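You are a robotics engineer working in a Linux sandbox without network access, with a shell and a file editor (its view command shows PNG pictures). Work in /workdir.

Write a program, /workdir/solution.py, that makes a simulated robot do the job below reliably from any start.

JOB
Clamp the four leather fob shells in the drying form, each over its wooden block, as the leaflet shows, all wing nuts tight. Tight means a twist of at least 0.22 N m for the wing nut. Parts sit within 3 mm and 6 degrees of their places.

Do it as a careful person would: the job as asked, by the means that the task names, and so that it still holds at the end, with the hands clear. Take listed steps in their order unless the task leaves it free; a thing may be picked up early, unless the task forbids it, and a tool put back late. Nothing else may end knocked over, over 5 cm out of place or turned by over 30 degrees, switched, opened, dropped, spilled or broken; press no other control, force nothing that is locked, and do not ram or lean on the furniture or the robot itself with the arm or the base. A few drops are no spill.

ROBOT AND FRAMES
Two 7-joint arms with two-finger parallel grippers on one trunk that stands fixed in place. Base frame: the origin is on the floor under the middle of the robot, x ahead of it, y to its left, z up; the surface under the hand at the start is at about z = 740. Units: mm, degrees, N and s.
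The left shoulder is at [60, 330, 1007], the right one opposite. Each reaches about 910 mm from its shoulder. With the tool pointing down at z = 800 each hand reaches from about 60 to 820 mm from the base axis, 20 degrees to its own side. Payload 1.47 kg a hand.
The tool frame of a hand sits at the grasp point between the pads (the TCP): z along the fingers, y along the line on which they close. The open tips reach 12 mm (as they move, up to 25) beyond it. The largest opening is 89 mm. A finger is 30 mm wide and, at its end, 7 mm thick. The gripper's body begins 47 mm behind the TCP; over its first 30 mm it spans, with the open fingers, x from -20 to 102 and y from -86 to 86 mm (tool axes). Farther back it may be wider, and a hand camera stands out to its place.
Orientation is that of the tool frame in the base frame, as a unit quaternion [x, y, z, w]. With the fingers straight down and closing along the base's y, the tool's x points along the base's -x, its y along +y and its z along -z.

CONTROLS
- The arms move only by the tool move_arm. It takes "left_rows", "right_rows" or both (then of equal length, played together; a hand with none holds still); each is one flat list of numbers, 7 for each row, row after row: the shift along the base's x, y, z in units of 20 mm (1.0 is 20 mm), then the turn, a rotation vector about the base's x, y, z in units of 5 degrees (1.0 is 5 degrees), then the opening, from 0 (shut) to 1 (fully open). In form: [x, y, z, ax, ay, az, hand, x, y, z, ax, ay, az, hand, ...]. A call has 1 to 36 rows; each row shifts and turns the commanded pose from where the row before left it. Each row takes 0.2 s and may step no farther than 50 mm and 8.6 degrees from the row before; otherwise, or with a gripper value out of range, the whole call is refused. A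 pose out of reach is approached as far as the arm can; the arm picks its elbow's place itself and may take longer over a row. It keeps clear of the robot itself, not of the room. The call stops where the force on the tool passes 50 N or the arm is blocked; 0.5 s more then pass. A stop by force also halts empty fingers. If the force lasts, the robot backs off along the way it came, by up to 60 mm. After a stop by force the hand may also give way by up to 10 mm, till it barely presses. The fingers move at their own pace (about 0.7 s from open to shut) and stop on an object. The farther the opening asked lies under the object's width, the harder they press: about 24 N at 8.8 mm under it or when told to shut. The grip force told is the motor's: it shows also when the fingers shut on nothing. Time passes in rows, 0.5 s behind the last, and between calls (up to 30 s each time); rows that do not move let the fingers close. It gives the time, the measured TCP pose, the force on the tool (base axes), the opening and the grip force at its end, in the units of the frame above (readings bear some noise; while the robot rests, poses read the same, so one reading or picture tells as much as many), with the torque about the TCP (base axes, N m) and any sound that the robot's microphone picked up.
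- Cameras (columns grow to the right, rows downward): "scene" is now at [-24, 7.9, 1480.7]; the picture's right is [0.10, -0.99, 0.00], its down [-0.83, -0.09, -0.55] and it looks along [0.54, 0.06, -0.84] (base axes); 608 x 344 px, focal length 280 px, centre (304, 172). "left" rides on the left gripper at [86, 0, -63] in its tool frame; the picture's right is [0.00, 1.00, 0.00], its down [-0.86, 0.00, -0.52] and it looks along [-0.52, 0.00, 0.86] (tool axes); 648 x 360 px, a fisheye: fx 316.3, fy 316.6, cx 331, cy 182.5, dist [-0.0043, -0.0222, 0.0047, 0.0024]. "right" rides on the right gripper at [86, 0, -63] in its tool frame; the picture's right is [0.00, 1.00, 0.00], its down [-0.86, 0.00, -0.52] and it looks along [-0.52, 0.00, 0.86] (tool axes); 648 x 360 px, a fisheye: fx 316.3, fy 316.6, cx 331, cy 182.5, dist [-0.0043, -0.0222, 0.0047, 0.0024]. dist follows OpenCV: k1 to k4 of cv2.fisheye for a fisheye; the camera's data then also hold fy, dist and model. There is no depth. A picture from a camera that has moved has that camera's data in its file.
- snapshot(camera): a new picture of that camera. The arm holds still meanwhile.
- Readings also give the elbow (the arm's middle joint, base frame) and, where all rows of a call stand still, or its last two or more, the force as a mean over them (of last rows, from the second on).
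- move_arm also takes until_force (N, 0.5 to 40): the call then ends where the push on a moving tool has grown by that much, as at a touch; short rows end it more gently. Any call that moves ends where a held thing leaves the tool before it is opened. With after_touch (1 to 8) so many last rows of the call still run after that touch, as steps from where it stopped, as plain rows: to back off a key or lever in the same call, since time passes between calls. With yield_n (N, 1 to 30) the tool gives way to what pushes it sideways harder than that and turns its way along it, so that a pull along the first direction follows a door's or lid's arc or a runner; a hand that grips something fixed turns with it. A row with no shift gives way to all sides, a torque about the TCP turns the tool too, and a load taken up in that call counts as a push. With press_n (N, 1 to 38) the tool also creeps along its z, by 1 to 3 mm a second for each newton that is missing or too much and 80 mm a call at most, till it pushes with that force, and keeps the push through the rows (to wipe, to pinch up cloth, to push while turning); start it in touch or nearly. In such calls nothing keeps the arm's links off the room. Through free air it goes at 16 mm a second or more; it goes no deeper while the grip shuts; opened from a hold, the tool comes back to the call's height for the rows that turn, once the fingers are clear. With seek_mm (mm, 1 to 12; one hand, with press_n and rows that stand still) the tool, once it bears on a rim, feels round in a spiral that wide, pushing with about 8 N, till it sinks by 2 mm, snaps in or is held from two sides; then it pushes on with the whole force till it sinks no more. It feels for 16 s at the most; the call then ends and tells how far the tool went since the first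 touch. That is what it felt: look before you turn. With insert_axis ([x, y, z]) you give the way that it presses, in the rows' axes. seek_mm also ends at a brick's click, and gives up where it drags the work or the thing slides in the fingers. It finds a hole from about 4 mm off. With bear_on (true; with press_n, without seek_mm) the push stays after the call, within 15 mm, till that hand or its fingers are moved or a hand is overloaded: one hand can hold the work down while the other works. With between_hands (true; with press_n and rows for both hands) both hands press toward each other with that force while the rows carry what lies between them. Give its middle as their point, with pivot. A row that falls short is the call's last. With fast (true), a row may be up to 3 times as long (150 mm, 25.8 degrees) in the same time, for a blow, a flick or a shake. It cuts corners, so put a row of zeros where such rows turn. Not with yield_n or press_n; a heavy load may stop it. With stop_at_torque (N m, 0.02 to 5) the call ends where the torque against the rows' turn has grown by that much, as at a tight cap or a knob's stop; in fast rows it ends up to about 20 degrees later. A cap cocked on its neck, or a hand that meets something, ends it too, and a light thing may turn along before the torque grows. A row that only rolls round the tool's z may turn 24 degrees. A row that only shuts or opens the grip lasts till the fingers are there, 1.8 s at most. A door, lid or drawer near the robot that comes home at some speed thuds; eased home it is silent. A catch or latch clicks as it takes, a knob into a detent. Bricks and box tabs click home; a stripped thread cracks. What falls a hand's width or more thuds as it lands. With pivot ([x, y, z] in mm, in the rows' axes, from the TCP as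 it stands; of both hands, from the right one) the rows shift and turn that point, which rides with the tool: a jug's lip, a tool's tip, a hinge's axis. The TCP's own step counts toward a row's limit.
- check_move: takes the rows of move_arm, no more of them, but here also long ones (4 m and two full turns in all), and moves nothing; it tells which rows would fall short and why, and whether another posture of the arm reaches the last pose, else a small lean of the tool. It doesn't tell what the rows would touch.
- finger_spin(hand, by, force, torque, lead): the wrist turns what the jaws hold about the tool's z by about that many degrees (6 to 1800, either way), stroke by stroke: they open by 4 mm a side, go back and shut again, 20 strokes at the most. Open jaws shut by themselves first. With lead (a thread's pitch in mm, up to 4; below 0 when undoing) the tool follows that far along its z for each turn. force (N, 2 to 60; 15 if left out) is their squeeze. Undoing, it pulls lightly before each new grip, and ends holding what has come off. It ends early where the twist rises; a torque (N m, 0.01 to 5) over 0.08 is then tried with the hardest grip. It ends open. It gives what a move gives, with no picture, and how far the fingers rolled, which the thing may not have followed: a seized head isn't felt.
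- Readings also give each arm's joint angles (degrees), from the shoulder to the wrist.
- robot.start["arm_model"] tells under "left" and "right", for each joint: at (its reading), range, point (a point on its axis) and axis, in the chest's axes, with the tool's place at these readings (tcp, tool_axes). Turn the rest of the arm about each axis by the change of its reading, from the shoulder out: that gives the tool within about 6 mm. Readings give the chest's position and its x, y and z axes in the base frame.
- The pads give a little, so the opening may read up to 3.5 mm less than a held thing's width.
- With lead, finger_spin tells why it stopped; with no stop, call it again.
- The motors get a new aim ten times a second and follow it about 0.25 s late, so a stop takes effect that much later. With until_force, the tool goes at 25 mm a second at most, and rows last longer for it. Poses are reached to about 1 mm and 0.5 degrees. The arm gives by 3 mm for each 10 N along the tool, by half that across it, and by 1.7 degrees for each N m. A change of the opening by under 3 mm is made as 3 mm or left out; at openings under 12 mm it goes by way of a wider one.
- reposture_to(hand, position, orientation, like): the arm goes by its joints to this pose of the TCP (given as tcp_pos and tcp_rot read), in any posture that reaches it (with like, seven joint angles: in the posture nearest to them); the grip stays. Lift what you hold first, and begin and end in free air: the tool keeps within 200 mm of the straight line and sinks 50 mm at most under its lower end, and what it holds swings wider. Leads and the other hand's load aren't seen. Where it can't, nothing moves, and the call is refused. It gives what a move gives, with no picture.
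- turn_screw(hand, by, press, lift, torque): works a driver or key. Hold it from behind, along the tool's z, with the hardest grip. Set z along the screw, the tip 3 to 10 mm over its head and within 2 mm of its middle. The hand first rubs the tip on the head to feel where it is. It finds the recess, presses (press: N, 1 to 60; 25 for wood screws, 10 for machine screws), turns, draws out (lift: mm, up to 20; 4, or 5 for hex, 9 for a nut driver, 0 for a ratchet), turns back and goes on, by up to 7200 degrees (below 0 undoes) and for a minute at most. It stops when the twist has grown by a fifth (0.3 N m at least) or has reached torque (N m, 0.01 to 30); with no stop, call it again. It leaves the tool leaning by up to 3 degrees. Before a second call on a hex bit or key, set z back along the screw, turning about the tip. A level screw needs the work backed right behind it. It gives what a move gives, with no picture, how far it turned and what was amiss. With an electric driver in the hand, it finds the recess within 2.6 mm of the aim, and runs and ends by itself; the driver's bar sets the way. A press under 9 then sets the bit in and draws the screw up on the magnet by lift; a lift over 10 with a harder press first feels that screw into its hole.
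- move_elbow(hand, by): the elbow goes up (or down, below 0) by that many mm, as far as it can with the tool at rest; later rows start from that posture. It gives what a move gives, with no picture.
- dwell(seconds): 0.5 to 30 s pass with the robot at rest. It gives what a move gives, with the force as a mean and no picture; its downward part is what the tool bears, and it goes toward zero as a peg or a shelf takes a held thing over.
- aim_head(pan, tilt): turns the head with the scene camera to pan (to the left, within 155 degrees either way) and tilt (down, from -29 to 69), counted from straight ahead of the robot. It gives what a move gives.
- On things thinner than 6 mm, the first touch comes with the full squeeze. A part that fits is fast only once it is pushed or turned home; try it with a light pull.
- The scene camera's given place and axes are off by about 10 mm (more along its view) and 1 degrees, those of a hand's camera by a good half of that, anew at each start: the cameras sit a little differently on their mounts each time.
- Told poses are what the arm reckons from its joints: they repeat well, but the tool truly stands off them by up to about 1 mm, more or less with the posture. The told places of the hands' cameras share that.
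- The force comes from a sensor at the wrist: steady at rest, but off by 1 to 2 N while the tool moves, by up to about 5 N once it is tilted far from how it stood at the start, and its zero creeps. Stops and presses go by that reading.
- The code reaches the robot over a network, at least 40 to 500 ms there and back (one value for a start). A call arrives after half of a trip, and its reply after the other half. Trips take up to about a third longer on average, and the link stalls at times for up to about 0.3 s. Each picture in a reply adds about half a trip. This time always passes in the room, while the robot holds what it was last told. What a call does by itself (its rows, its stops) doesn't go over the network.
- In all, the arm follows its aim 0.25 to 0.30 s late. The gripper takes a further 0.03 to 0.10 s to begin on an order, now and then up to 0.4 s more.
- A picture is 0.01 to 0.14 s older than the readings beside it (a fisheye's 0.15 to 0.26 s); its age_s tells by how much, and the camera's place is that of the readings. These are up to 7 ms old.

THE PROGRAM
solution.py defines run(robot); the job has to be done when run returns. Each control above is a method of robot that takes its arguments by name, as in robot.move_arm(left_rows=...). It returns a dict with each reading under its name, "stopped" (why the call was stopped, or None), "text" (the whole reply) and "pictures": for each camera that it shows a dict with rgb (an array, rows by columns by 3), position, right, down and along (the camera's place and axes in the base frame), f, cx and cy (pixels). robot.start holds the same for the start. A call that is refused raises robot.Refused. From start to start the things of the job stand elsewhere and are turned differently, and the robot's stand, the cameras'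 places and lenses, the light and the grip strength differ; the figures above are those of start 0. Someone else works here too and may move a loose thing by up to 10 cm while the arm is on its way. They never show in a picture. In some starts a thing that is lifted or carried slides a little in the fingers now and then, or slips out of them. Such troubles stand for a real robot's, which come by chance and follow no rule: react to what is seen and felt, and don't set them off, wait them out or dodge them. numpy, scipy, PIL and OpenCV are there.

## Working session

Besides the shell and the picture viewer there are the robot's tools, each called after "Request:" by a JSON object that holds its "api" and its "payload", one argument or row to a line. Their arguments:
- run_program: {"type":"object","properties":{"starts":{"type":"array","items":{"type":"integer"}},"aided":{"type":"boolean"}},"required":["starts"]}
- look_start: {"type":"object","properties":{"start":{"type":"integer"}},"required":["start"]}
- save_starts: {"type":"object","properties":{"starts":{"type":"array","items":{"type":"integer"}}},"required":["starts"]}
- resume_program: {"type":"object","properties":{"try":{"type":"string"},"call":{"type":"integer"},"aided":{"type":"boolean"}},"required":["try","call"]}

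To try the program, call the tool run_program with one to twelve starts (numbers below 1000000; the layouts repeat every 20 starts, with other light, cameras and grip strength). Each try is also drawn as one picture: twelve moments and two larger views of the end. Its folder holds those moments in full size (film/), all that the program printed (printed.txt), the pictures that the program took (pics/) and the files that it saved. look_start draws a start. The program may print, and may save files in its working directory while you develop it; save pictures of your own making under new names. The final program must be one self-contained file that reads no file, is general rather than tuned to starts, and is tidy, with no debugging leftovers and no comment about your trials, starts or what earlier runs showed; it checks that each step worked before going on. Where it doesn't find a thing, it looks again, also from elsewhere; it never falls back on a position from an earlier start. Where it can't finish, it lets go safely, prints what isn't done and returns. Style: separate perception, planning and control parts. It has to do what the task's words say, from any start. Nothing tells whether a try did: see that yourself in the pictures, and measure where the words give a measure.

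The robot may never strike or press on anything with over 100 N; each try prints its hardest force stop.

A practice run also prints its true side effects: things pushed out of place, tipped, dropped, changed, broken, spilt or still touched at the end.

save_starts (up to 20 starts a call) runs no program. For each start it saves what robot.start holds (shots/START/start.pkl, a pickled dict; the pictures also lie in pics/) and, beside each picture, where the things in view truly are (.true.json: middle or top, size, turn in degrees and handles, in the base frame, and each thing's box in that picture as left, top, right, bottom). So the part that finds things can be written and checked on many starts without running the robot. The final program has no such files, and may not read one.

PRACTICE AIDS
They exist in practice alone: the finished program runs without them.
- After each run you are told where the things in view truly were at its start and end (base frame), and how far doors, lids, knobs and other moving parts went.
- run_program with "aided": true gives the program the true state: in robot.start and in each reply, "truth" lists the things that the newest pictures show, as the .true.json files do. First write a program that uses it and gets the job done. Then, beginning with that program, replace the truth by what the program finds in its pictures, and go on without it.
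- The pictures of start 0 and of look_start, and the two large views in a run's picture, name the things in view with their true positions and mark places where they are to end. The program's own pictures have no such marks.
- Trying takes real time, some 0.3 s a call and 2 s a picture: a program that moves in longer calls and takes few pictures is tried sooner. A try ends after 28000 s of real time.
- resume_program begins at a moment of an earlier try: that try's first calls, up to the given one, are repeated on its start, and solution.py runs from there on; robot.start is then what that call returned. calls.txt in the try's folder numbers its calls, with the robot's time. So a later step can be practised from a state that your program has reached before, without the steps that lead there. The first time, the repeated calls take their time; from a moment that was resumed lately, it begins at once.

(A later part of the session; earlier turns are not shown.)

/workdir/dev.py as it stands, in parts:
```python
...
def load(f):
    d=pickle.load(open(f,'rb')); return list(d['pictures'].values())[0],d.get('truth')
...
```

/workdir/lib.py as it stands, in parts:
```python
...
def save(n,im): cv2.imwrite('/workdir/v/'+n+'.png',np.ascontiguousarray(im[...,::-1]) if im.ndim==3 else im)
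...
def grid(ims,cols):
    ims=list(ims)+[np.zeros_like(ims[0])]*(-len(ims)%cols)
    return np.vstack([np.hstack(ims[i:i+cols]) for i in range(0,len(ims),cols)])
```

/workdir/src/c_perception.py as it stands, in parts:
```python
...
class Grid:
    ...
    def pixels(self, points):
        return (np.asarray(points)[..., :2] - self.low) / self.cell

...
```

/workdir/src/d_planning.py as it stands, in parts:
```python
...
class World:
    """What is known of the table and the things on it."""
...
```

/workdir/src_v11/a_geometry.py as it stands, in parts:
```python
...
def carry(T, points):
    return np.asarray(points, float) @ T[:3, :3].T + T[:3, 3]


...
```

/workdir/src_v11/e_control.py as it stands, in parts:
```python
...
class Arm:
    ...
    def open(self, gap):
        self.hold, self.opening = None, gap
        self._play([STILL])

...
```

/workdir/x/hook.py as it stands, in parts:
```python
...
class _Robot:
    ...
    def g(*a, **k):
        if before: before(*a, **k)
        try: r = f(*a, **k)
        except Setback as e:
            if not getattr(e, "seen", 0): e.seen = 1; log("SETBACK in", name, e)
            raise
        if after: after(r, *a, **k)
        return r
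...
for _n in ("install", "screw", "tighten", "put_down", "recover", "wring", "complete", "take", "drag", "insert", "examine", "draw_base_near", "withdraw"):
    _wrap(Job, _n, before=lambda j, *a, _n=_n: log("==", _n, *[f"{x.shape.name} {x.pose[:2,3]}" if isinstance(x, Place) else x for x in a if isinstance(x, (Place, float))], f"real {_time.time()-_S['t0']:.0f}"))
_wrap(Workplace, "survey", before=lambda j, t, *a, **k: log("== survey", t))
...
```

Request:
{"api": "run_program", "payload": {
  "starts": [1000,1001,1002,1003,1004,1005,1006,1007,1008,1009,1010,1011],
  "aided": true
}}

```text
start 1000: the program ran to its end; ended at 437 s after 252 calls; force stops 0; side effects: none; picture: runs/030_start1000/film.png
truly, at the start (base frame, mm): drying form base middle [544.0, -43.0, 762.0], turned -95.0 degrees; oval form block middle [400.0, 147.0, 751.0], turned 6.0 degrees; square form block middle [275.0, 201.0, 752.0], turned 122.0 degrees; square form block middle [466.0, 210.0, 753.0], turned -88.0 degrees; oval form block middle [531.0, 177.0, 753.0], turned -36.0 degrees; oval leather shell middle [466.0, 325.0, 755.0], turned 90.0 degrees; square leather shell middle [722.0, 248.0, 749.0], turned 117.0 degrees; square leather shell middle [393.0, 325.0, 755.0], turned -90.0 degrees; oval leather shell middle [325.0, 430.0, 749.0], turned -92.0 degrees; clamp frame middle [330.0, -26.0, 759.0], turned -97.0 degrees; brass washer middle [334.0, -290.0, 756.0], turned 90.0 degrees; brass washer middle [398.0, -290.0, 756.0], turned 90.0 degrees; brass washer middle [462.0, -290.0, 756.0], turned 90.0 degrees; brass washer middle [526.0, -290.0, 756.0], turned 90.0 degrees; wing nut middle [415.0, -462.0, 748.0], turned 164.0 degrees;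 wing nut middle [398.0, -360.0, 757.0], turned 82.0 degrees
truly, at the end (base frame, mm): drying form base middle [544.0, -43.0, 762.0], turned -95.0 degrees; oval form block middle [506.0, -85.0, 763.0], turned -95.0 degrees; oval leather shell middle [582.0, -2.0, 765.0], turned 86.0 degrees; square leather shell middle [574.0, -91.0, 765.0], turned 85.0 degrees; square leather shell middle [515.0, 5.0, 765.0], turned -95.0 degrees; oval leather shell middle [353.0, -135.0, 749.0], turned -118.0 degrees; clamp frame middle [738.0, 265.0, 759.0], turned 1.0 degrees; brass washer middle [334.0, -290.0, 756.0], turned 90.0 degrees; brass washer middle [398.0, -290.0, 756.0], turned 90.0 degrees; brass washer middle [462.0, -290.0, 756.0], turned 90.0 degrees; brass washer middle [526.0, -290.0, 756.0], turned 90.0 degrees; wing nut middle [415.0, -462.0, 748.0], turned 164.0 degrees; wing nut middle [398.0, -360.0, 757.0], turned 82.0 degrees; wing nut middle [462.0, -360.0, 757.0], turned 94.0 degrees; wing nut middle [578.0, -281.0, 748.0], turned 147.0 degrees; fob shell board middle [430.0, 270.0, 743.0], turned -90.0 degrees
[196] Trying again, as the square shell slipped out of the fingers.
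[252] Not done: 1 of 1 frame not fitted.
[252] Not done: 4 of 4 washers not fitted.
[252] Not done: 4 of 4 wing nuts not fitted.
[252] Not done: 4 of 4 wing nuts not tightened.
Traceback (most recent call last):
  File "solution.py", line 2492, in run
    try: _run(_Robot(robot))
         ~~~~^^^^^^^^^^^^^^^
  File "solution.py", line 2407, in run
    job.do()
    ~~~~~~^^
  File "solution.py", line 1922, in do
    self.cover_shells()
    ~~~~~~~~~~~~~~~~~^^
  File "solution.py", line 2521, in cover2
    cover(j)
    ~~~~~^^^
  File "solution.py", line 1942, in cover_shells
    return self.check_windows(self.complete(STEPS["frame"], attempts=6))
                              ~~~~~~~~~~~~~^^^^^^^^^^^^^^^^^^^^^^^^^^^^
  File "solution.py", line 2448, in g
    if before: before(*a, **k)
               ~~~~~~^^^^^^^^^
TypeError: <lambda>() got an unexpected keyword argument 'attempts'

start 1001: the program ran to its end; ended at 389 s after 222 calls; force stops 0; side effects: none; picture: runs/030_start1001/film.png
truly, at the start (base frame, mm): drying form base middle [480.0, -104.0, 762.0], turned -86.0 degrees; oval form block middle [343.0, 160.0, 753.0], turned 84.0 degrees; square form block middle [280.0, 101.0, 752.0], turned -82.0 degrees; square form block middle [420.0, 121.0, 753.0], turned 32.0 degrees; oval form block middle [538.0, 115.0, 752.0], turned 178.0 degrees; oval leather shell middle [416.0, 275.0, 755.0], turned 90.0 degrees; square leather shell middle [489.0, 275.0, 755.0], turned -90.0 degrees; square leather shell middle [343.0, 275.0, 755.0], turned -90.0 degrees; oval leather shell middle [269.0, 241.0, 755.0], turned 91.0 degrees; clamp frame middle [285.0, -88.0, 759.0], turned -94.0 degrees; brass washer middle [284.0, -340.0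, 756.0], turned 90.0 degrees; brass washer middle [348.0, -340.0, 756.0], turned 90.0 degrees; brass washer middle [412.0, -340.0, 756.0], turned 90.0 degrees; brass washer middle [476.0, -340.0, 756.0], turned 90.0 degrees; wing nut middle [396.0, -518.0, 748.0], turned -151.0 degrees; wing nut middle [348.0, -410.0, 757.0], turned 82.0 degrees
truly, at the end (base frame, mm): drying form base middle [480.0, -104.0, 762.0], turned -86.0 degrees; square form block middle [517.0, -146.0, 763.0], turned -86.0 degrees; oval leather shell middle [449.0, -151.0, 765.0], turned -85.0 degrees; square leather shell middle [648.0, 243.0, 749.0], turned -28.0 degrees; square leather shell middle [443.0, -61.0, 765.0], turned -85.0 degrees; oval leather shell middle [510.0, -57.0, 765.0], turned 94.0 degrees; clamp frame middle [285.0, -88.0, 759.0], turned -94.0 degrees; brass washer middle [284.0, -340.0, 756.0], turned 90.0 degrees; brass washer middle [348.0, -340.0, 756.0], turned 90.0 degrees; brass washer middle [412.0, -340.0, 756.0], turned 90.0 degrees; brass washer middle [476.0, -340.0, 756.0], turned 90.0 degrees; wing nut middle [396.0, -518.0, 748.0], turned -151.0 degrees; wing nut middle [348.0, -410.0, 757.0], turned 82.0 degrees; wing nut middle [412.0, -410.0, 757.0], turned 94.0 degrees; wing nut middle [560.0, -418.0, 748.0], turned -5.0 degrees; wing nut board middle [380.0, -380.0, 748.0], turned -90.0 degrees
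[222] Not done: 1 of 1 frame not fitted.
[222] Not done: 4 of 4 washers not fitted.
[222] Not done: 4 of 4 wing nuts not fitted.
[222] Not done: 4 of 4 wing nuts not tightened.
Traceback (most recent call last):
  File "solution.py", line 2492, in run
    try: _run(_Robot(robot))
         ~~~~^^^^^^^^^^^^^^^
  File "solution.py", line 2407, in run
    job.do()
    ~~~~~~^^
  File "solution.py", line 1922, in do
    self.cover_shells()
    ~~~~~~~~~~~~~~~~~^^
  File "solution.py", line 2521, in cover2
    cover(j)
    ~~~~~^^^
  File "solution.py", line 1942, in cover_shells
    return self.check_windows(self.complete(STEPS["frame"], attempts=6))
                              ~~~~~~~~~~~~~^^^^^^^^^^^^^^^^^^^^^^^^^^^^
  File "solution.py", line 2448, in g
    if before: before(*a, **k)
               ~~~~~~^^^^^^^^^
TypeError: <lambda>() got an unexpected keyword argument 'attempts'

start 1002: the program ran to its end; ended at 517 s after 248 calls; force stops 0; side effects: none; picture: runs/030_start1002/film.png
truly, at the start (base frame, mm): drying form base middle [476.0, 31.0, 762.0], turned -84.0 degrees; oval form block middle [398.0, 295.0, 753.0], turned 99.0 degrees; square form block middle [233.0, 320.0, 753.0], turned -124.0 degrees; square form block middle [332.0, 242.0, 751.0], turned 169.0 degrees; oval form block middle [488.0, 246.0, 752.0], turned 114.0 degrees; oval leather shell middle [416.0, 425.0, 755.0], turned 90.0 degrees; square leather shell middle [514.0, 446.0, 755.0], turned 95.0 degrees; square leather shell middle [343.0, 425.0, 755.0], turned -90.0 degrees; oval leather shell middle [270.0, 425.0, 755.0], turned -90.0 degrees; clamp frame middle [288.0, 44.0, 759.0], turned -83.0 degrees; brass washer middle [284.0, -190.0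, 756.0], turned 90.0 degrees; brass washer middle [348.0, -190.0, 756.0], turned 90.0 degrees; brass washer middle [412.0, -190.0, 756.0], turned 90.0 degrees; brass washer middle [476.0, -190.0, 756.0], turned 90.0 degrees; wing nut middle [488.0, -271.0, 754.0], turned 75.0 degrees; wing nut middle [348.0, -260.0, 757.0], turned 82.0 degrees
truly, at the end (base frame, mm): drying form base middle [476.0, 31.0, 762.0], turned -84.0 degrees; oval leather shell middle [506.0, 79.0, 765.0], turned 96.0 degrees; square leather shell middle [439.0, 72.0, 765.0], turned 96.0 degrees; square leather shell middle [515.0, -11.0, 765.0], turned 96.0 degrees; oval leather shell middle [448.0, -17.0, 765.0], turned -84.0 degrees; clamp frame middle [288.0, 44.0, 759.0], turned -83.0 degrees; brass washer middle [284.0, -190.0, 756.0], turned 90.0 degrees; brass washer middle [348.0, -190.0, 756.0], turned 90.0 degrees; brass washer middle [412.0, -190.0, 756.0], turned 90.0 degrees; brass washer middle [476.0, -190.0, 756.0], turned 90.0 degrees; wing nut middle [488.0, -271.0, 754.0], turned 75.0 degrees; wing nut middle [348.0, -260.0, 757.0], turned 82.0 degrees; wing nut middle [412.0, -260.0, 757.0], turned 94.0 degrees; wing nut middle [390.0, -345.0, 748.0], turned -120.0 degrees; fob shell board middle [380.0, 370.0, 743.0], turned -90.0 degrees; wing nut board middle [380.0, -230.0, 748.0], turned -90.0 degrees
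[248] Not done: 1 of 1 frame not fitted.
[248] Not done: 4 of 4 washers not fitted.
[248] Not done: 4 of 4 wing nuts not fitted.
[248] Not done: 4 of 4 wing nuts not tightened.
Traceback (most recent call last):
  File "solution.py", line 2492, in run
    try: _run(_Robot(robot))
         ~~~~^^^^^^^^^^^^^^^
  File "solution.py", line 2407, in run
    job.do()
    ~~~~~~^^
  File "solution.py", line 1922, in do
    self.cover_shells()
    ~~~~~~~~~~~~~~~~~^^
  File "solution.py", line 2521, in cover2
    cover(j)
    ~~~~~^^^
  File "solution.py", line 1942, in cover_shells
    return self.check_windows(self.complete(STEPS["frame"], attempts=6))
                              ~~~~~~~~~~~~~^^^^^^^^^^^^^^^^^^^^^^^^^^^^
  File "solution.py", line 2448, in g
    if before: before(*a, **k)
               ~~~~~~^^^^^^^^^
TypeError: <lambda>() got an unexpected keyword argument 'attempts'

start 1003: the program ran to its end; ended at 390 s after 214 calls; force stops 0; side effects: none; picture: runs/030_start1003/film.png
truly, at the start (base frame, mm): drying form base middle [590.0, 52.0, 762.0], turned -89.0 degrees; oval form block middle [458.0, 236.0, 751.0], turned 171.0 degrees; square form block middle [424.0, 319.0, 753.0], turned -20.0 degrees; square form block middle [525.0, 306.0, 753.0], turned -85.0 degrees; oval form block middle [593.0, 283.0, 753.0], turned 152.0 degrees; oval leather shell middle [519.0, 421.0, 755.0], turned 93.0 degrees; square leather shell middle [715.0, 415.0, 749.0], turned 8.0 degrees; square leather shell middle [446.0, 417.0, 755.0], turned -87.0 degrees; oval leather shell middle [373.0, 413.0, 755.0], turned -87.0 degrees; clamp frame middle [381.0, 60.0, 759.0], turned -84.0 degrees; brass washer middle [384.0, -190.0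, 756.0], turned 90.0 degrees; brass washer middle [448.0, -190.0, 756.0], turned 90.0 degrees; brass washer middle [512.0, -190.0, 756.0], turned 90.0 degrees; brass washer middle [576.0, -190.0, 756.0], turned 90.0 degrees; wing nut middle [439.0, -343.0, 748.0], turned -121.0 degrees; wing nut middle [448.0, -260.0, 757.0], turned 82.0 degrees
truly, at the end (base frame, mm): drying form base middle [590.0, 52.0, 762.0], turned -89.0 degrees; oval leather shell middle [624.0, 98.0, 765.0], turned 91.0 degrees; square leather shell middle [625.0, 8.0, 765.0], turned -89.0 degrees; square leather shell middle [556.0, 97.0, 765.0], turned -89.0 degrees; oval leather shell middle [556.0, 8.0, 765.0], turned -89.0 degrees; clamp frame middle [381.0, 60.0, 759.0], turned -84.0 degrees; brass washer middle [384.0, -190.0, 756.0], turned 90.0 degrees; brass washer middle [448.0, -190.0, 756.0], turned 90.0 degrees; brass washer middle [512.0, -190.0, 756.0], turned 90.0 degrees; brass washer middle [576.0, -190.0, 756.0], turned 90.0 degrees; wing nut middle [439.0, -343.0, 748.0], turned -121.0 degrees; wing nut middle [448.0, -260.0, 757.0], turned 82.0 degrees; wing nut middle [512.0, -260.0, 757.0], turned 94.0 degrees; wing nut middle [664.0, -306.0, 748.0], turned -9.0 degrees; wing nut board middle [480.0, -230.0, 748.0], turned -90.0 degrees; fob shell board middle [485.0, 364.0, 743.0], turned -87.0 degrees
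[87] Trying again, as the square block slipped out of the fingers.
[214] Not done: 1 of 1 frame not fitted.
[214] Not done: 4 of 4 washers not fitted.
[214] Not done: 4 of 4 wing nuts not fitted.
[214] Not done: 4 of 4 wing nuts not tightened.
Traceback (most recent call last):
  File "solution.py", line 2492, in run
    try: _run(_Robot(robot))
         ~~~~^^^^^^^^^^^^^^^
  File "solution.py", line 2407, in run
    job.do()
    ~~~~~~^^
  File "solution.py", line 1922, in do
    self.cover_shells()
    ~~~~~~~~~~~~~~~~~^^
  File "solution.py", line 2521, in cover2
    cover(j)
    ~~~~~^^^
  File "solution.py", line 1942, in cover_shells
    return self.check_windows(self.complete(STEPS["frame"], attempts=6))
                              ~~~~~~~~~~~~~^^^^^^^^^^^^^^^^^^^^^^^^^^^^
  File "solution.py", line 2448, in g
    if before: before(*a, **k)
               ~~~~~~^^^^^^^^^
TypeError: <lambda>() got an unexpected keyword argument 'attempts'

start 1004: the program ran to its end; ended at 431 s after 215 calls; force stops 0; side effects: none; picture: runs/030_start1004/film.png
truly, at the start (base frame, mm): drying form base middle [629.0, 103.0, 762.0], turned -94.0 degrees; oval form block middle [560.0, 289.0, 750.0], turned -180.0 degrees; square form block middle [577.0, 389.0, 753.0], turned -44.0 degrees; square form block middle [502.0, 336.0, 753.0], turned 90.0 degrees; oval form block middle [657.0, 392.0, 753.0], turned 68.0 degrees; oval leather shell middle [566.0, 475.0, 755.0], turned 90.0 degrees; square leather shell middle [708.0, 494.0, 752.0], turned 12.0 degrees; square leather shell middle [494.0, 475.0, 755.0], turned -90.0 degrees; oval leather shell middle [579.0, 635.0, 749.0], turned 74.0 degrees; clamp frame middle [431.0, 96.0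, 759.0], turned -93.0 degrees; brass washer middle [434.0, -140.0, 756.0], turned 90.0 degrees; brass washer middle [498.0, -140.0, 756.0], turned 90.0 degrees; brass washer middle [562.0, -140.0, 756.0], turned 90.0 degrees; brass washer middle [626.0, -140.0, 756.0], turned 90.0 degrees; wing nut middle [450.0, -299.0, 748.0], turned 63.0 degrees; wing nut middle [498.0, -210.0, 757.0], turned 82.0 degrees
truly, at the end (base frame, mm): drying form base middle [629.0, 103.0, 762.0], turned -94.0 degrees; oval form block middle [592.0, 61.0, 763.0], turned -95.0 degrees; oval leather shell middle [667.0, 145.0, 765.0], turned 85.0 degrees; square leather shell middle [600.0, 150.0, 765.0], turned -95.0 degrees; square leather shell middle [660.0, 55.0, 765.0], turned -94.0 degrees; oval leather shell middle [600.0, 63.0, 774.0], turned -72.0 degrees; clamp frame middle [431.0, 96.0, 759.0], turned -93.0 degrees; brass washer middle [434.0, -140.0, 756.0], turned 90.0 degrees; brass washer middle [498.0, -140.0, 756.0], turned 90.0 degrees; brass washer middle [562.0, -140.0, 756.0], turned 90.0 degrees; brass washer middle [626.0, -140.0, 756.0], turned 90.0 degrees; wing nut middle [450.0, -299.0, 748.0], turned 63.0 degrees; wing nut middle [498.0, -210.0, 757.0], turned 82.0 degrees; wing nut middle [562.0, -210.0, 757.0], turned 94.0 degrees; wing nut middle [430.0, -208.0, 754.0], turned -178.0 degrees; fob shell board middle [530.0, 420.0, 743.0], turned -90.0 degrees
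[215] Not done: 1 of 1 frame not fitted.
[215] Not done: 4 of 4 washers not fitted.
[215] Not done: 4 of 4 wing nuts not fitted.
[215] Not done: 4 of 4 wing nuts not tightened.
Traceback (most recent call last):
  File "solution.py", line 2492, in run
    try: _run(_Robot(robot))
         ~~~~^^^^^^^^^^^^^^^
  File "solution.py", line 2407, in run
    job.do()
    ~~~~~~^^
  File "solution.py", line 1922, in do
    self.cover_shells()
    ~~~~~~~~~~~~~~~~~^^
  File "solution.py", line 2521, in cover2
    cover(j)
    ~~~~~^^^
  File "solution.py", line 1942, in cover_shells
    return self.check_windows(self.complete(STEPS["frame"], attempts=6))
                              ~~~~~~~~~~~~~^^^^^^^^^^^^^^^^^^^^^^^^^^^^
  File "solution.py", line 2448, in g
    if before: before(*a, **k)
               ~~~~~~^^^^^^^^^
TypeError: <lambda>() got an unexpected keyword argument 'attempts'

start 1005: the program ran to its end; ended at 564 s after 248 calls; force stops 0; side effects: none; picture: runs/030_start1005/film.png
truly, at the start (base frame, mm): drying form base middle [679.0, -20.0, 762.0], turned -97.0 degrees; oval form block middle [551.0, 196.0, 753.0], turned 34.0 degrees; square form block middle [452.0, 142.0, 751.0], turned 143.0 degrees; square form block middle [634.0, 181.0, 753.0], turned -149.0 degrees; oval form block middle [721.0, 226.0, 753.0], turned 34.0 degrees; oval leather shell middle [616.0, 325.0, 755.0], turned 90.0 degrees; square leather shell middle [728.0, 322.0, 755.0], turned -75.0 degrees; square leather shell middle [543.0, 325.0, 755.0], turned -90.0 degrees; oval leather shell middle [428.0, 339.0, 754.0], turned 35.0 degrees; clamp frame middle [488.0, -33.0, 759.0], turned -94.0 degrees; brass washer middle [484.0, -290.0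, 756.0], turned 90.0 degrees; brass washer middle [548.0, -290.0, 756.0], turned 90.0 degrees; brass washer middle [612.0, -290.0, 756.0], turned 90.0 degrees; brass washer middle [676.0, -290.0, 756.0], turned 90.0 degrees; wing nut middle [438.0, -370.0, 747.0], turned -55.0 degrees; wing nut middle [548.0, -360.0, 757.0], turned 82.0 degrees
truly, at the end (base frame, mm): drying form base middle [655.0, -17.0, 762.0], turned -97.0 degrees; square form block middle [684.0, -66.0, 763.0], turned -97.0 degrees; oval leather shell middle [617.0, -59.0, 765.0], turned -97.0 degrees; square leather shell middle [481.0, -7.0, 749.0], turned -83.0 degrees; square leather shell middle [628.0, 31.0, 765.0], turned -97.0 degrees; oval leather shell middle [694.0, 24.0, 765.0], turned 83.0 degrees; clamp frame middle [676.0, -469.0, 762.0], turned -170.0 degrees; brass washer middle [484.0, -290.0, 756.0], turned 90.0 degrees; brass washer middle [548.0, -290.0, 756.0], turned 90.0 degrees; brass washer middle [612.0, -290.0, 756.0], turned 90.0 degrees; brass washer middle [676.0, -290.0, 756.0], turned 90.0 degrees; wing nut middle [438.0, -370.0, 747.0], turned -55.0 degrees; wing nut middle [548.0, -360.0, 757.0], turned 82.0 degrees; wing nut middle [612.0, -360.0, 757.0], turned 94.0 degrees; wing nut middle [669.0, -210.0, 748.0], turned 42.0 degrees; fob shell board middle [580.0, 270.0, 743.0], turned -90.0 degrees
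[248] Not done: 1 of 1 frame not fitted.
[248] Not done: 4 of 4 washers not fitted.
[248] Not done: 4 of 4 wing nuts not fitted.
[248] Not done: 4 of 4 wing nuts not tightened.
Traceback (most recent call last):
  File "solution.py", line 2492, in run
    try: _run(_Robot(robot))
         ~~~~^^^^^^^^^^^^^^^
  File "solution.py", line 2407, in run
    job.do()
    ~~~~~~^^
  File "solution.py", line 1922, in do
    self.cover_shells()
    ~~~~~~~~~~~~~~~~~^^
  File "solution.py", line 2521, in cover2
    cover(j)
    ~~~~~^^^
  File "solution.py", line 1942, in cover_shells
    return self.check_windows(self.complete(STEPS["frame"], attempts=6))
                              ~~~~~~~~~~~~~^^^^^^^^^^^^^^^^^^^^^^^^^^^^
  File "solution.py", line 2448, in g
    if before: before(*a, **k)
               ~~~~~~^^^^^^^^^
TypeError: <lambda>() got an unexpected keyword argument 'attempts'

start 1006: the program ran to its end; ended at 482 s after 230 calls; force stops 0; side effects: none; picture: runs/030_start1006/film.png
truly, at the start (base frame, mm): drying form base middle [513.0, 63.0, 762.0], turned -87.0 degrees; oval form block middle [387.0, 285.0, 753.0], turned -166.0 degrees; square form block middle [586.0, 325.0, 752.0], turned -78.0 degrees; square form block middle [466.0, 310.0, 753.0], turned -88.0 degrees; oval form block middle [618.0, 250.0, 747.0], turned 96.0 degrees; oval leather shell middle [466.0, 425.0, 755.0], turned 90.0 degrees; square leather shell middle [595.0, 416.0, 753.0], turned 93.0 degrees; square leather shell middle [393.0, 425.0, 755.0], turned -90.0 degrees; oval leather shell middle [266.0, 459.0, 753.0], turned -136.0 degrees; clamp frame middle [324.0, 70.0, 759.0], turned -94.0 degrees; brass washer middle [334.0, -190.0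, 756.0], turned 90.0 degrees; brass washer middle [398.0, -190.0, 756.0], turned 90.0 degrees; brass washer middle [462.0, -190.0, 756.0], turned 90.0 degrees; brass washer middle [526.0, -190.0, 756.0], turned 90.0 degrees; wing nut middle [513.0, -292.0, 754.0], turned 30.0 degrees; wing nut middle [398.0, -260.0, 757.0], turned 82.0 degrees
truly, at the end (base frame, mm): drying form base middle [513.0, 63.0, 762.0], turned -87.0 degrees; oval form block middle [545.0, 110.0, 763.0], turned 93.0 degrees; oval leather shell middle [691.0, 370.0, 749.0], turned 85.0 degrees; square leather shell middle [550.0, 20.0, 765.0], turned 93.0 degrees; square leather shell middle [478.0, 105.0, 765.0], turned -87.0 degrees; oval leather shell middle [481.0, 16.0, 765.0], turned -89.0 degrees; clamp frame middle [324.0, 70.0, 759.0], turned -94.0 degrees; brass washer middle [334.0, -190.0, 756.0], turned 90.0 degrees; brass washer middle [398.0, -190.0, 756.0], turned 90.0 degrees; brass washer middle [462.0, -190.0, 756.0], turned 90.0 degrees; brass washer middle [526.0, -190.0, 756.0], turned 90.0 degrees; wing nut middle [513.0, -292.0, 754.0], turned 30.0 degrees; wing nut middle [398.0, -260.0, 757.0], turned 82.0 degrees; wing nut middle [462.0, -260.0, 757.0], turned 94.0 degrees; wing nut middle [478.0, -109.0, 748.0], turned 108.0 degrees; fob shell board middle [430.0, 370.0, 743.0], turned -90.0 degrees
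[192] Trying again, as the fingers closed to 0 mm, not 39 mm.
[230] Not done: 1 of 1 frame not fitted.
[230] Not done: 4 of 4 washers not fitted.
[230] Not done: 4 of 4 wing nuts not fitted.
[230] Not done: 4 of 4 wing nuts not tightened.
Traceback (most recent call last):
  File "solution.py", line 2492, in run
    try: _run(_Robot(robot))
         ~~~~^^^^^^^^^^^^^^^
  File "solution.py", line 2407, in run
    job.do()
    ~~~~~~^^
  File "solution.py", line 1922, in do
    self.cover_shells()
    ~~~~~~~~~~~~~~~~~^^
  File "solution.py", line 2521, in cover2
    cover(j)
    ~~~~~^^^
  File "solution.py", line 1942, in cover_shells
    return self.check_windows(self.complete(STEPS["frame"], attempts=6))
                              ~~~~~~~~~~~~~^^^^^^^^^^^^^^^^^^^^^^^^^^^^
  File "solution.py", line 2448, in g
    if before: before(*a, **k)
               ~~~~~~^^^^^^^^^
TypeError: <lambda>() got an unexpected keyword argument 'attempts'

start 1007: the program ran to its end; ended at 422 s after 254 calls; force stops 0; side effects: none; picture: runs/030_start1007/film.png
truly, at the start (base frame, mm): drying form base middle [591.0, 46.0, 762.0], turned -95.0 degrees; oval form block middle [446.0, 270.0, 753.0], turned -113.0 degrees; square form block middle [332.0, 222.0, 747.0], turned 166.0 degrees; square form block middle [503.0, 260.0, 753.0], turned 92.0 degrees; oval form block middle [762.0, 386.0, 747.0], turned -58.0 degrees; oval leather shell middle [517.0, 425.0, 755.0], turned 90.0 degrees; square leather shell middle [635.0, 299.0, 754.0], turned 110.0 degrees; square leather shell middle [444.0, 425.0, 755.0], turned -90.0 degrees; oval leather shell middle [324.0, 423.0, 754.0], turned 46.0 degrees; clamp frame middle [399.0, 54.0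, 759.0], turned -87.0 degrees; brass washer middle [384.0, -190.0, 756.0], turned 90.0 degrees; brass washer middle [448.0, -190.0, 756.0], turned 90.0 degrees; brass washer middle [512.0, -190.0, 756.0], turned 90.0 degrees; brass washer middle [576.0, -190.0, 756.0], turned 90.0 degrees; wing nut middle [330.0, -160.0, 748.0], turned 8.0 degrees; wing nut middle [448.0, -260.0, 757.0], turned 82.0 degrees
truly, at the end (base frame, mm): drying form base middle [591.0, 46.0, 762.0], turned -95.0 degrees; oval leather shell middle [629.0, 88.0, 765.0], turned 84.0 degrees; square leather shell middle [621.0, -2.0, 765.0], turned 85.0 degrees; square leather shell middle [562.0, 93.0, 765.0], turned -95.0 degrees; oval leather shell middle [554.0, 4.0, 765.0], turned -95.0 degrees; clamp frame middle [400.0, 54.0, 759.0], turned -87.0 degrees; brass washer middle [384.0, -190.0, 756.0], turned 90.0 degrees; brass washer middle [448.0, -190.0, 756.0], turned 90.0 degrees; brass washer middle [512.0, -190.0, 756.0], turned 90.0 degrees; brass washer middle [576.0, -190.0, 756.0], turned 90.0 degrees; wing nut middle [330.0, -160.0, 748.0], turned 8.0 degrees; wing nut middle [448.0, -260.0, 757.0], turned 82.0 degrees; wing nut middle [512.0, -260.0, 757.0], turned 94.0 degrees; wing nut middle [672.0, -351.0, 748.0], turned -78.0 degrees; fob shell board middle [480.0, 370.0, 743.0], turned -90.0 degrees; wing nut board middle [480.0, -230.0, 748.0], turned -90.0 degrees
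[71] Trying again, as the oval block slipped out of the fingers.
[184] Trying again, as the oval shell slipped out of the fingers.
[254] Not done: 1 of 1 frame not fitted.
[254] Not done: 4 of 4 washers not fitted.
[254] Not done: 4 of 4 wing nuts not fitted.
[254] Not done: 4 of 4 wing nuts not tightened.
Traceback (most recent call last):
  File "solution.py", line 2492, in run
    try: _run(_Robot(robot))
         ~~~~^^^^^^^^^^^^^^^
  File "solution.py", line 2407, in run
    job.do()
    ~~~~~~^^
  File "solution.py", line 1922, in do
    self.cover_shells()
    ~~~~~~~~~~~~~~~~~^^
  File "solution.py", line 2521, in cover2
    cover(j)
    ~~~~~^^^
  File "solution.py", line 1942, in cover_shells
    return self.check_windows(self.complete(STEPS["frame"], attempts=6))
                              ~~~~~~~~~~~~~^^^^^^^^^^^^^^^^^^^^^^^^^^^^
  File "solution.py", line 2448, in g
    if before: before(*a, **k)
               ~~~~~~^^^^^^^^^
TypeError: <lambda>() got an unexpected keyword argument 'attempts'

start 1008: the program ran to its end; ended at 371 s after 207 calls; force stops 0; side effects: none; picture: runs/030_start1008/film.png
truly, at the start (base frame, mm): drying form base middle [592.0, 70.0, 762.0], turned -97.0 degrees; oval form block middle [444.0, 299.0, 753.0], turned 83.0 degrees; square form block middle [387.0, 236.0, 751.0], turned -22.0 degrees; square form block middle [530.0, 259.0, 753.0], turned 77.0 degrees; oval form block middle [637.0, 305.0, 752.0], turned 45.0 degrees; oval leather shell middle [518.0, 413.0, 755.0], turned 89.0 degrees; square leather shell middle [591.0, 413.0, 755.0], turned -91.0 degrees; square leather shell middle [445.0, 414.0, 755.0], turned -91.0 degrees; oval leather shell middle [322.0, 435.0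, 753.0], turned 79.0 degrees; clamp frame middle [375.0, 68.0, 759.0], turned -94.0 degrees; brass washer middle [379.0, -197.0, 756.0], turned 92.0 degrees; brass washer middle [443.0, -195.0, 756.0], turned 92.0 degrees; brass washer middle [507.0, -193.0, 756.0], turned 92.0 degrees; brass washer middle [571.0, -191.0, 756.0], turned 92.0 degrees; wing nut middle [388.0, -119.0, 748.0], turned -71.0 degrees; wing nut middle [445.0, -265.0, 757.0], turned 84.0 degrees
truly, at the end (base frame, mm): drying form base middle [592.0, 70.0, 762.0], turned -97.0 degrees; oval leather shell middle [553.0, 28.0, 765.0], turned -97.0 degrees; square leather shell middle [620.0, 21.0, 765.0], turned -97.0 degrees; square leather shell middle [564.0, 118.0, 765.0], turned -97.0 degrees; oval leather shell middle [631.0, 110.0, 765.0], turned 84.0 degrees; clamp frame middle [375.0, 68.0, 759.0], turned -94.0 degrees; brass washer middle [379.0, -197.0, 756.0], turned 92.0 degrees; brass washer middle [443.0, -195.0, 756.0], turned 92.0 degrees; brass washer middle [507.0, -193.0, 756.0], turned 92.0 degrees; brass washer middle [571.0, -191.0, 756.0], turned 92.0 degrees; wing nut middle [388.0, -119.0, 748.0], turned -71.0 degrees; wing nut middle [445.0, -265.0, 757.0], turned 84.0 degrees; wing nut middle [509.0, -263.0, 757.0], turned 96.0 degrees; wing nut middle [627.0, -98.0, 748.0], turned 8.0 degrees; fob shell board middle [481.0, 359.0, 743.0], turned -91.0 degrees; wing nut board middle [476.0, -234.0, 748.0], turned -88.0 degrees
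[207] Not done: 1 of 1 frame not fitted.
[207] Not done: 4 of 4 washers not fitted.
[207] Not done: 4 of 4 wing nuts not fitted.
[207] Not done: 4 of 4 wing nuts not tightened.
Traceback (most recent call last):
  File "solution.py", line 2492, in run
    try: _run(_Robot(robot))
         ~~~~^^^^^^^^^^^^^^^
  File "solution.py", line 2407, in run
    job.do()
    ~~~~~~^^
  File "solution.py", line 1922, in do
    self.cover_shells()
    ~~~~~~~~~~~~~~~~~^^
  File "solution.py", line 2521, in cover2
    cover(j)
    ~~~~~^^^
  File "solution.py", line 1942, in cover_shells
    return self.check_windows(self.complete(STEPS["frame"], attempts=6))
                              ~~~~~~~~~~~~~^^^^^^^^^^^^^^^^^^^^^^^^^^^^
  File "solution.py", line 2448, in g
    if before: before(*a, **k)
               ~~~~~~^^^^^^^^^
TypeError: <lambda>() got an unexpected keyword argument 'attempts'

start 1009: the program ran to its end; ended at 379 s after 225 calls; force stops 0; side effects: none; picture: runs/030_start1009/film.png
truly, at the start (base frame, mm): drying form base middle [543.0, 68.0, 762.0], turned -84.0 degrees; oval form block middle [382.0, 246.0, 752.0], turned -82.0 degrees; square form block middle [301.0, 278.0, 753.0], turned 174.0 degrees; square form block middle [478.0, 290.0, 753.0], turned 2.0 degrees; oval form block middle [568.0, 261.0, 753.0], turned 101.0 degrees; oval leather shell middle [466.0, 425.0, 755.0], turned 90.0 degrees; square leather shell middle [645.0, 369.0, 749.0], turned 62.0 degrees; square leather shell middle [393.0, 425.0, 755.0], turned -90.0 degrees; oval leather shell middle [293.0, 384.0, 755.0], turned 41.0 degrees; clamp frame middle [331.0, 48.0, 759.0], turned -89.0 degrees; brass washer middle [334.0, -190.0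, 756.0], turned 90.0 degrees; brass washer middle [398.0, -190.0, 756.0], turned 90.0 degrees; brass washer middle [462.0, -190.0, 756.0], turned 90.0 degrees; brass washer middle [526.0, -190.0, 756.0], turned 90.0 degrees; wing nut middle [391.0, -370.0, 748.0], turned -118.0 degrees; wing nut middle [398.0, -260.0, 757.0], turned 82.0 degrees
truly, at the end (base frame, mm): drying form base middle [543.0, 68.0, 762.0], turned -84.0 degrees; square form block middle [581.0, 27.0, 763.0], turned -84.0 degrees; oval leather shell middle [514.0, 20.0, 765.0], turned -84.0 degrees; square leather shell middle [594.0, 31.0, 773.0], turned -78.0 degrees; square leather shell middle [506.0, 109.0, 765.0], turned -85.0 degrees; oval leather shell middle [572.0, 116.0, 765.0], turned 95.0 degrees; clamp frame middle [331.0, 48.0, 759.0], turned -89.0 degrees; brass washer middle [334.0, -190.0, 756.0], turned 90.0 degrees; brass washer middle [398.0, -190.0, 756.0], turned 90.0 degrees; brass washer middle [462.0, -190.0, 756.0], turned 90.0 degrees; brass washer middle [526.0, -190.0, 756.0], turned 90.0 degrees; wing nut middle [391.0, -370.0, 748.0], turned -118.0 degrees; wing nut middle [398.0, -260.0, 757.0], turned 82.0 degrees; wing nut middle [462.0, -260.0, 757.0], turned 94.0 degrees; wing nut middle [340.0, -113.0, 748.0], turned 81.0 degrees; fob shell board middle [430.0, 370.0, 743.0], turned -90.0 degrees
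[225] Not done: 1 of 1 frame not fitted.
[225] Not done: 4 of 4 washers not fitted.
[225] Not done: 4 of 4 wing nuts not fitted.
[225] Not done: 4 of 4 wing nuts not tightened.
Traceback (most recent call last):
  File "solution.py", line 2492, in run
    try: _run(_Robot(robot))
         ~~~~^^^^^^^^^^^^^^^
  File "solution.py", line 2407, in run
    job.do()
    ~~~~~~^^
  File "solution.py", line 1922, in do
    self.cover_shells()
    ~~~~~~~~~~~~~~~~~^^
  File "solution.py", line 2521, in cover2
    cover(j)
    ~~~~~^^^
  File "solution.py", line 1942, in cover_shells
    return self.check_windows(self.complete(STEPS["frame"], attempts=6))
                              ~~~~~~~~~~~~~^^^^^^^^^^^^^^^^^^^^^^^^^^^^
  File "solution.py", line 2448, in g
    if before: before(*a, **k)
               ~~~~~~^^^^^^^^^
TypeError: <lambda>() got an unexpected keyword argument 'attempts'

start 1010: the program ran to its end; ended at 506 s after 240 calls; force stops 0; side effects: none; picture: runs/030_start1010/film.png
truly, at the start (base frame, mm): drying form base middle [598.0, -59.0, 762.0], turned -88.0 degrees; oval form block middle [439.0, 158.0, 753.0], turned -40.0 degrees; square form block middle [454.0, 446.0, 747.0], turned 4.0 degrees; square form block middle [514.0, 206.0, 753.0], turned -89.0 degrees; oval form block middle [629.0, 153.0, 752.0], turned -84.0 degrees; oval leather shell middle [516.0, 322.0, 755.0], turned 89.0 degrees; square leather shell middle [613.0, 333.0, 755.0], turned -53.0 degrees; square leather shell middle [443.0, 323.0, 755.0], turned -91.0 degrees; oval leather shell middle [317.0, 258.0, 753.0], turned 50.0 degrees; clamp frame middle [385.0, -21.0, 759.0], turned -92.0 degrees; brass washer middle [384.0, -290.0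, 756.0], turned 90.0 degrees; brass washer middle [448.0, -290.0, 756.0], turned 90.0 degrees; brass washer middle [512.0, -290.0, 756.0], turned 90.0 degrees; brass washer middle [576.0, -290.0, 756.0], turned 90.0 degrees; wing nut middle [307.0, -316.0, 748.0], turned -164.0 degrees; wing nut middle [448.0, -360.0, 757.0], turned 82.0 degrees
truly, at the end (base frame, mm): drying form base middle [598.0, -59.0, 762.0], turned -88.0 degrees; oval form block middle [631.0, -13.0, 763.0], turned 93.0 degrees; oval leather shell middle [438.0, 37.0, 749.0], turned 105.0 degrees; square leather shell middle [634.0, -104.0, 765.0], turned 92.0 degrees; square leather shell middle [564.0, -16.0, 765.0], turned -88.0 degrees; oval leather shell middle [567.0, -106.0, 765.0], turned -88.0 degrees; clamp frame middle [706.0, -424.0, 759.0], turned -120.0 degrees; brass washer middle [384.0, -290.0, 756.0], turned 90.0 degrees; brass washer middle [448.0, -290.0, 756.0], turned 90.0 degrees; brass washer middle [512.0, -290.0, 756.0], turned 90.0 degrees; brass washer middle [576.0, -290.0, 756.0], turned 90.0 degrees; wing nut middle [307.0, -316.0, 748.0], turned -164.0 degrees; wing nut middle [448.0, -360.0, 757.0], turned 82.0 degrees; wing nut middle [512.0, -360.0, 757.0], turned 94.0 degrees; wing nut middle [410.0, -472.0, 748.0], turned 44.0 degrees; fob shell board middle [478.0, 267.0, 743.0], turned -91.0 degrees
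[240] Not done: 1 of 1 frame not fitted.
[240] Not done: 4 of 4 washers not fitted.
[240] Not done: 4 of 4 wing nuts not fitted.
[240] Not done: 4 of 4 wing nuts not tightened.
Traceback (most recent call last):
  File "solution.py", line 2492, in run
    try: _run(_Robot(robot))
         ~~~~^^^^^^^^^^^^^^^
  File "solution.py", line 2407, in run
    job.do()
    ~~~~~~^^
  File "solution.py", line 1922, in do
    self.cover_shells()
    ~~~~~~~~~~~~~~~~~^^
  File "solution.py", line 2521, in cover2
    cover(j)
    ~~~~~^^^
  File "solution.py", line 1942, in cover_shells
    return self.check_windows(self.complete(STEPS["frame"], attempts=6))
                              ~~~~~~~~~~~~~^^^^^^^^^^^^^^^^^^^^^^^^^^^^
  File "solution.py", line 2448, in g
    if before: before(*a, **k)
               ~~~~~~^^^^^^^^^
TypeError: <lambda>() got an unexpected keyword argument 'attempts'

start 1011: the program ran to its end; ended at 503 s after 241 calls; force stops 0; side effects: none; picture: runs/030_start1011/film.png
truly, at the start (base frame, mm): drying form base middle [471.0, 45.0, 762.0], turned -94.0 degrees; oval form block middle [345.0, 283.0, 753.0], turned 179.0 degrees; square form block middle [259.0, 334.0, 753.0], turned -82.0 degrees; square form block middle [414.0, 296.0, 753.0], turned -91.0 degrees; oval form block middle [674.0, 378.0, 747.0], turned -69.0 degrees; oval leather shell middle [419.0, 411.0, 755.0], turned 87.0 degrees; square leather shell middle [540.0, 319.0, 753.0], turned 175.0 degrees; square leather shell middle [347.0, 414.0, 755.0], turned -93.0 degrees; oval leather shell middle [246.0, 490.0, 753.0], turned 106.0 degrees; clamp frame middle [298.0, 84.0, 759.0], turned -88.0 degrees; brass washer middle [284.0, -190.0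, 756.0], turned 90.0 degrees; brass washer middle [348.0, -190.0, 756.0], turned 90.0 degrees; brass washer middle [412.0, -190.0, 756.0], turned 90.0 degrees; brass washer middle [476.0, -190.0, 756.0], turned 90.0 degrees; wing nut middle [272.0, -92.0, 748.0], turned 0.0 degrees; wing nut middle [348.0, -260.0, 757.0], turned 82.0 degrees
truly, at the end (base frame, mm): drying form base middle [471.0, 45.0, 762.0], turned -94.0 degrees; oval leather shell middle [508.0, 87.0, 765.0], turned 86.0 degrees; square leather shell middle [503.0, -3.0, 765.0], turned 85.0 degrees; square leather shell middle [441.0, 92.0, 765.0], turned -94.0 degrees; oval leather shell middle [433.0, 3.0, 765.0], turned -93.0 degrees; clamp frame middle [298.0, 84.0, 759.0], turned -88.0 degrees; brass washer middle [284.0, -190.0, 756.0], turned 90.0 degrees; brass washer middle [348.0, -190.0, 756.0], turned 90.0 degrees; brass washer middle [412.0, -190.0, 756.0], turned 90.0 degrees; brass washer middle [476.0, -190.0, 756.0], turned 90.0 degrees; wing nut middle [272.0, -92.0, 748.0], turned 0.0 degrees; wing nut middle [348.0, -260.0, 757.0], turned 82.0 degrees; wing nut middle [412.0, -260.0, 757.0], turned 94.0 degrees; wing nut middle [353.0, -126.0, 748.0], turned -104.0 degrees; fob shell board middle [380.0, 358.0, 743.0], turned -93.0 degrees; wing nut board middle [380.0, -230.0, 748.0], turned -90.0 degrees
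[100] Trying again, as the oval block slipped out of the fingers.
[241] Not done: 1 of 1 frame not fitted.
[241] Not done: 4 of 4 washers not fitted.
[241] Not done: 4 of 4 wing nuts not fitted.
[241] Not done: 4 of 4 wing nuts not tightened.
Traceback (most recent call last):
  File "solution.py", line 2492, in run
    try: _run(_Robot(robot))
         ~~~~^^^^^^^^^^^^^^^
  File "solution.py", line 2407, in run
    job.do()
    ~~~~~~^^
  File "solution.py", line 1922, in do
    self.cover_shells()
    ~~~~~~~~~~~~~~~~~^^
  File "solution.py", line 2521, in cover2
    cover(j)
    ~~~~~^^^
  File "solution.py", line 1942, in cover_shells
    return self.check_windows(self.complete(STEPS["frame"], attempts=6))
                              ~~~~~~~~~~~~~^^^^^^^^^^^^^^^^^^^^^^^^^^^^
  File "solution.py", line 2448, in g
    if before: before(*a, **k)
               ~~~~~~^^^^^^^^^
TypeError: <lambda>() got an unexpected keyword argument 'attempts'
```

```bash
cd /workdir && sed -i 's/before=lambda j, \*a, _n=_n: log("==", _n, \*/before=lambda j, *a, _n=_n, **k: log("==", _n, */' x/hook.py && grep -n '_n=_n' x/hook.py x/frames.py | cut -c1-140; cat > t105.py <<'E'
from lib import *
ims=[]
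for f in sys.argv[1:]:
    H,B=pickle.load(open(f,'rb')); g=World().grid
    im=np.zeros(H.shape+(3,),np.uint8); im[H<=0]=(40,120,60); im[(H>0)&(H<=7)]=(200,170,110); im[H>7]=(120,120,120); im[H>100]=(30,30,30)
    for k,(c,T) in list(enumerate(B))[::-1]:
        cv2.circle(im,tuple(int(x) for x in g.pixels(T[:3,3])),1,(255,255,255),-1)
    for c,T in B[:3]:
        P=g.pixels(carry(T,np.array([(125,67,0),(-125,67,0),(-125,-67,0),(125,-67,0)]))).astype(np.int32); cv2.polylines(im,[P],True,(255,0,0))
    im=np.ascontiguousarray(im.transpose(1,0,2)[::-1,::-1][130:430,90:640]); cv2.putText(im,f[-26:],(5,15),0,.45,(255,255,0)); ims.append(im)
save('b',grid(ims,2))
E
ls runs/030*/berths*; python3 t105.py runs/030*/berths*.pkl; for r in 1000 1005 1010; do grep -n -A45 "== lay_aside" runs/030_start$r/log.txt | grep -v "   \. \|bias\|miss" | head -12 | cut -c1-250; done
```

```text
x/hook.py:65:    _wrap(Job, _n, before=lambda j, *a, _n=_n, **k: log("==", _n, *[f"{x.shape.name} {x.pose[:2,3]}" if isinstance(x, Place) el
x/frames.py:37:for _n in ("lay_aside", "uncover_shells"): _wrap(Job, _n, before=lambda j, *a, _n=_n: log("==", _n))
runs/030_start1000/berths226.pkl
runs/030_start1000/berths230.pkl
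runs/030_start1005/berths222.pkl
runs/030_start1005/berths229.pkl
runs/030_start1010/berths214.pkl
runs/030_start1010/berths221.pkl
392:[221 377] == lay_aside
393-[221 377] == examine frame [0. 0.] real 519
394-[221 377] grasp left [330.2 -25.2 780.5] tw -45 ln 0 cr 0.0 w 21.0/37 cost 2.6 det 0
400-[226 385] identify frame c[330.2 -25.2 759.4] yaw 82.8 tilt 0.0 q0.97 d0.80 v1.00 -> frame c[330.2 -25.5 759.5] yaw 82.7 tilt 0.1 q0.95 d0.80 v1.00  TRUE clamp frame [330.0, -26.0, 759.0] yaw -97.0 tilt 0
401-[226 385] berths 147 ['3.6 [735. 265.] 0', '3.8 [ 750. -365.] 160', '3.9 [ 675. -410.] 80']
402-[226 385] == take real 527
408-[230 393] == put_down frame [0. 0.] real 533
409-[230 393] berths 147 ['3.6 [735. 265.] 0', '3.8 [ 750. -365.] 160', '3.9 [ 675. -410.] 80']
416-[236 406] == examine oval shell [ 44. -34.] real 545
417-[236 406] grasp left [507.3 -76.1 783.5] tw -52 ln 0 cr 0.3 w 40.8/57 cost 1.0 det 0
424-[241 413] form True [ 0.3  1.6 -0.5 -0. ] [544.3 -41.2 755. ] yaw -94.5 tilt 0.0 q0.89 v0.40
425-[241 413] identify oval shell c[506.5 -85.2 764. ] yaw -94.5 tilt 0.0 q1.00 d1.00 v1.00 -> oval shell c[507.2 -83.1 764.4] yaw -93.7 tilt 1.0 q0.95 d0.54 v1.00  TRUE oval leather shell [507.0, -84.0, 765.0] yaw -93.0 tilt 0
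394:[217 486] == lay_aside
395-[217 486] == examine frame [0. 0.] real 585
396-[217 486] grasp left [487.  -33.8 780.8] tw -53 ln 0 cr 0.0 w 21.0/37 cost 5.0 det 0
404-[222 495] identify frame c[487.  -33.8 759.7] yaw 86.5 tilt 0.0 q0.95 d0.80 v1.00 -> frame c[486.9 -34.  759.3] yaw 86.4 tilt 0.0 q0.97 d0.80 v1.00  TRUE clamp frame [488.0, -33.0, 759.0] yaw -94.0 tilt 0
405-[222 495] berths 151 ['3.5 [ 855. -305.] 0', '3.9 [ 795. -380.] 90', '4.0 [ 825. -380.] 60']
406-[222 495] == take real 594
414-[229 517] == put_down frame [0. 0.] real 606
415-[229 517] berths 151 ['3.5 [ 855. -305.] 0', '3.9 [ 795. -380.] 90', '4.0 [ 825. -380.] 60']
421-[234 529] == examine square shell [45. 34.] real 618
422-[234 529] grasp right [682.3 -66.4 783.8] tw 60 ln 0 cr 0.3 w 39.0/55 cost 3.3 det 0
427-[238 535] form True [ 0.7 -0.2 -1.  -0.1] [654.7 -17.8 754.6] yaw -97.1 tilt 0.0 q0.89 v0.24
428-[238 535] identify square shell c[682.3 -66.4 764.1] yaw 83.0 tilt 0.0 q1.00 d1.00 v1.00 -> square shell c[684.3 -67.6 763.1] yaw 82.8 tilt 1.1 q0.96 d0.46 v1.00  TRUE square form block [683.0, -66.0, 763.0] yaw -97.0 tilt 0
377:[209 434] == lay_aside
378-[209 434] == examine frame [0. 0.] real 560
379-[209 434] grasp left [384.8 -21.5 780.6] tw -45 ln 0 cr 0.0 w 21.0/37 cost 2.4 det 0
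385-[214 444] identify frame c[384.8 -21.5 759.5] yaw 87.8 tilt 0.0 q0.97 d0.80 v1.00 -> frame c[385.1 -21.4 759.6] yaw 87.8 tilt 0.1 q0.96 d0.80 v1.00  TRUE clamp frame [385.0, -21.0, 759.0] yaw -92.0 tilt 0
386-[214 444] berths 149 ['3.4 [ 750. -365.] 0', '3.8 [ 705. -425.] 60', '3.9 [ 765. -410.] 150']
387-[214 444] == take real 568
397-[221 462] == put_down frame [0. 0.] real 579
398-[221 462] berths 149 ['3.4 [ 750. -365.] 0', '3.8 [ 705. -425.] 60', '3.9 [ 765. -410.] 150']
405-[226 474] == examine oval shell [-44.  34.] real 590
406-[226 474] grasp right [630.2 -23.  783.4] tw 64 ln 0 cr 0.3 w 40.8/57 cost 0.7 det 0
412-[230 480] form True [ 0.1 -1.1 -0.1  0.1] [597.5 -61.2 755.4] yaw -88.0 tilt 0.0 q0.87 v0.39
413-[230 480] identify oval shell c[629.9 -13.9 763.9] yaw 91.9 tilt 0.0 q1.00 d1.00 v1.00 -> oval shell c[631.1 -15.6 764.5] yaw 93.2 tilt 1.1 q0.97 d0.48 v1.00  TRUE oval leather shell [631.0, -14.0, 765.0] yaw 93.0 tilt 0
```

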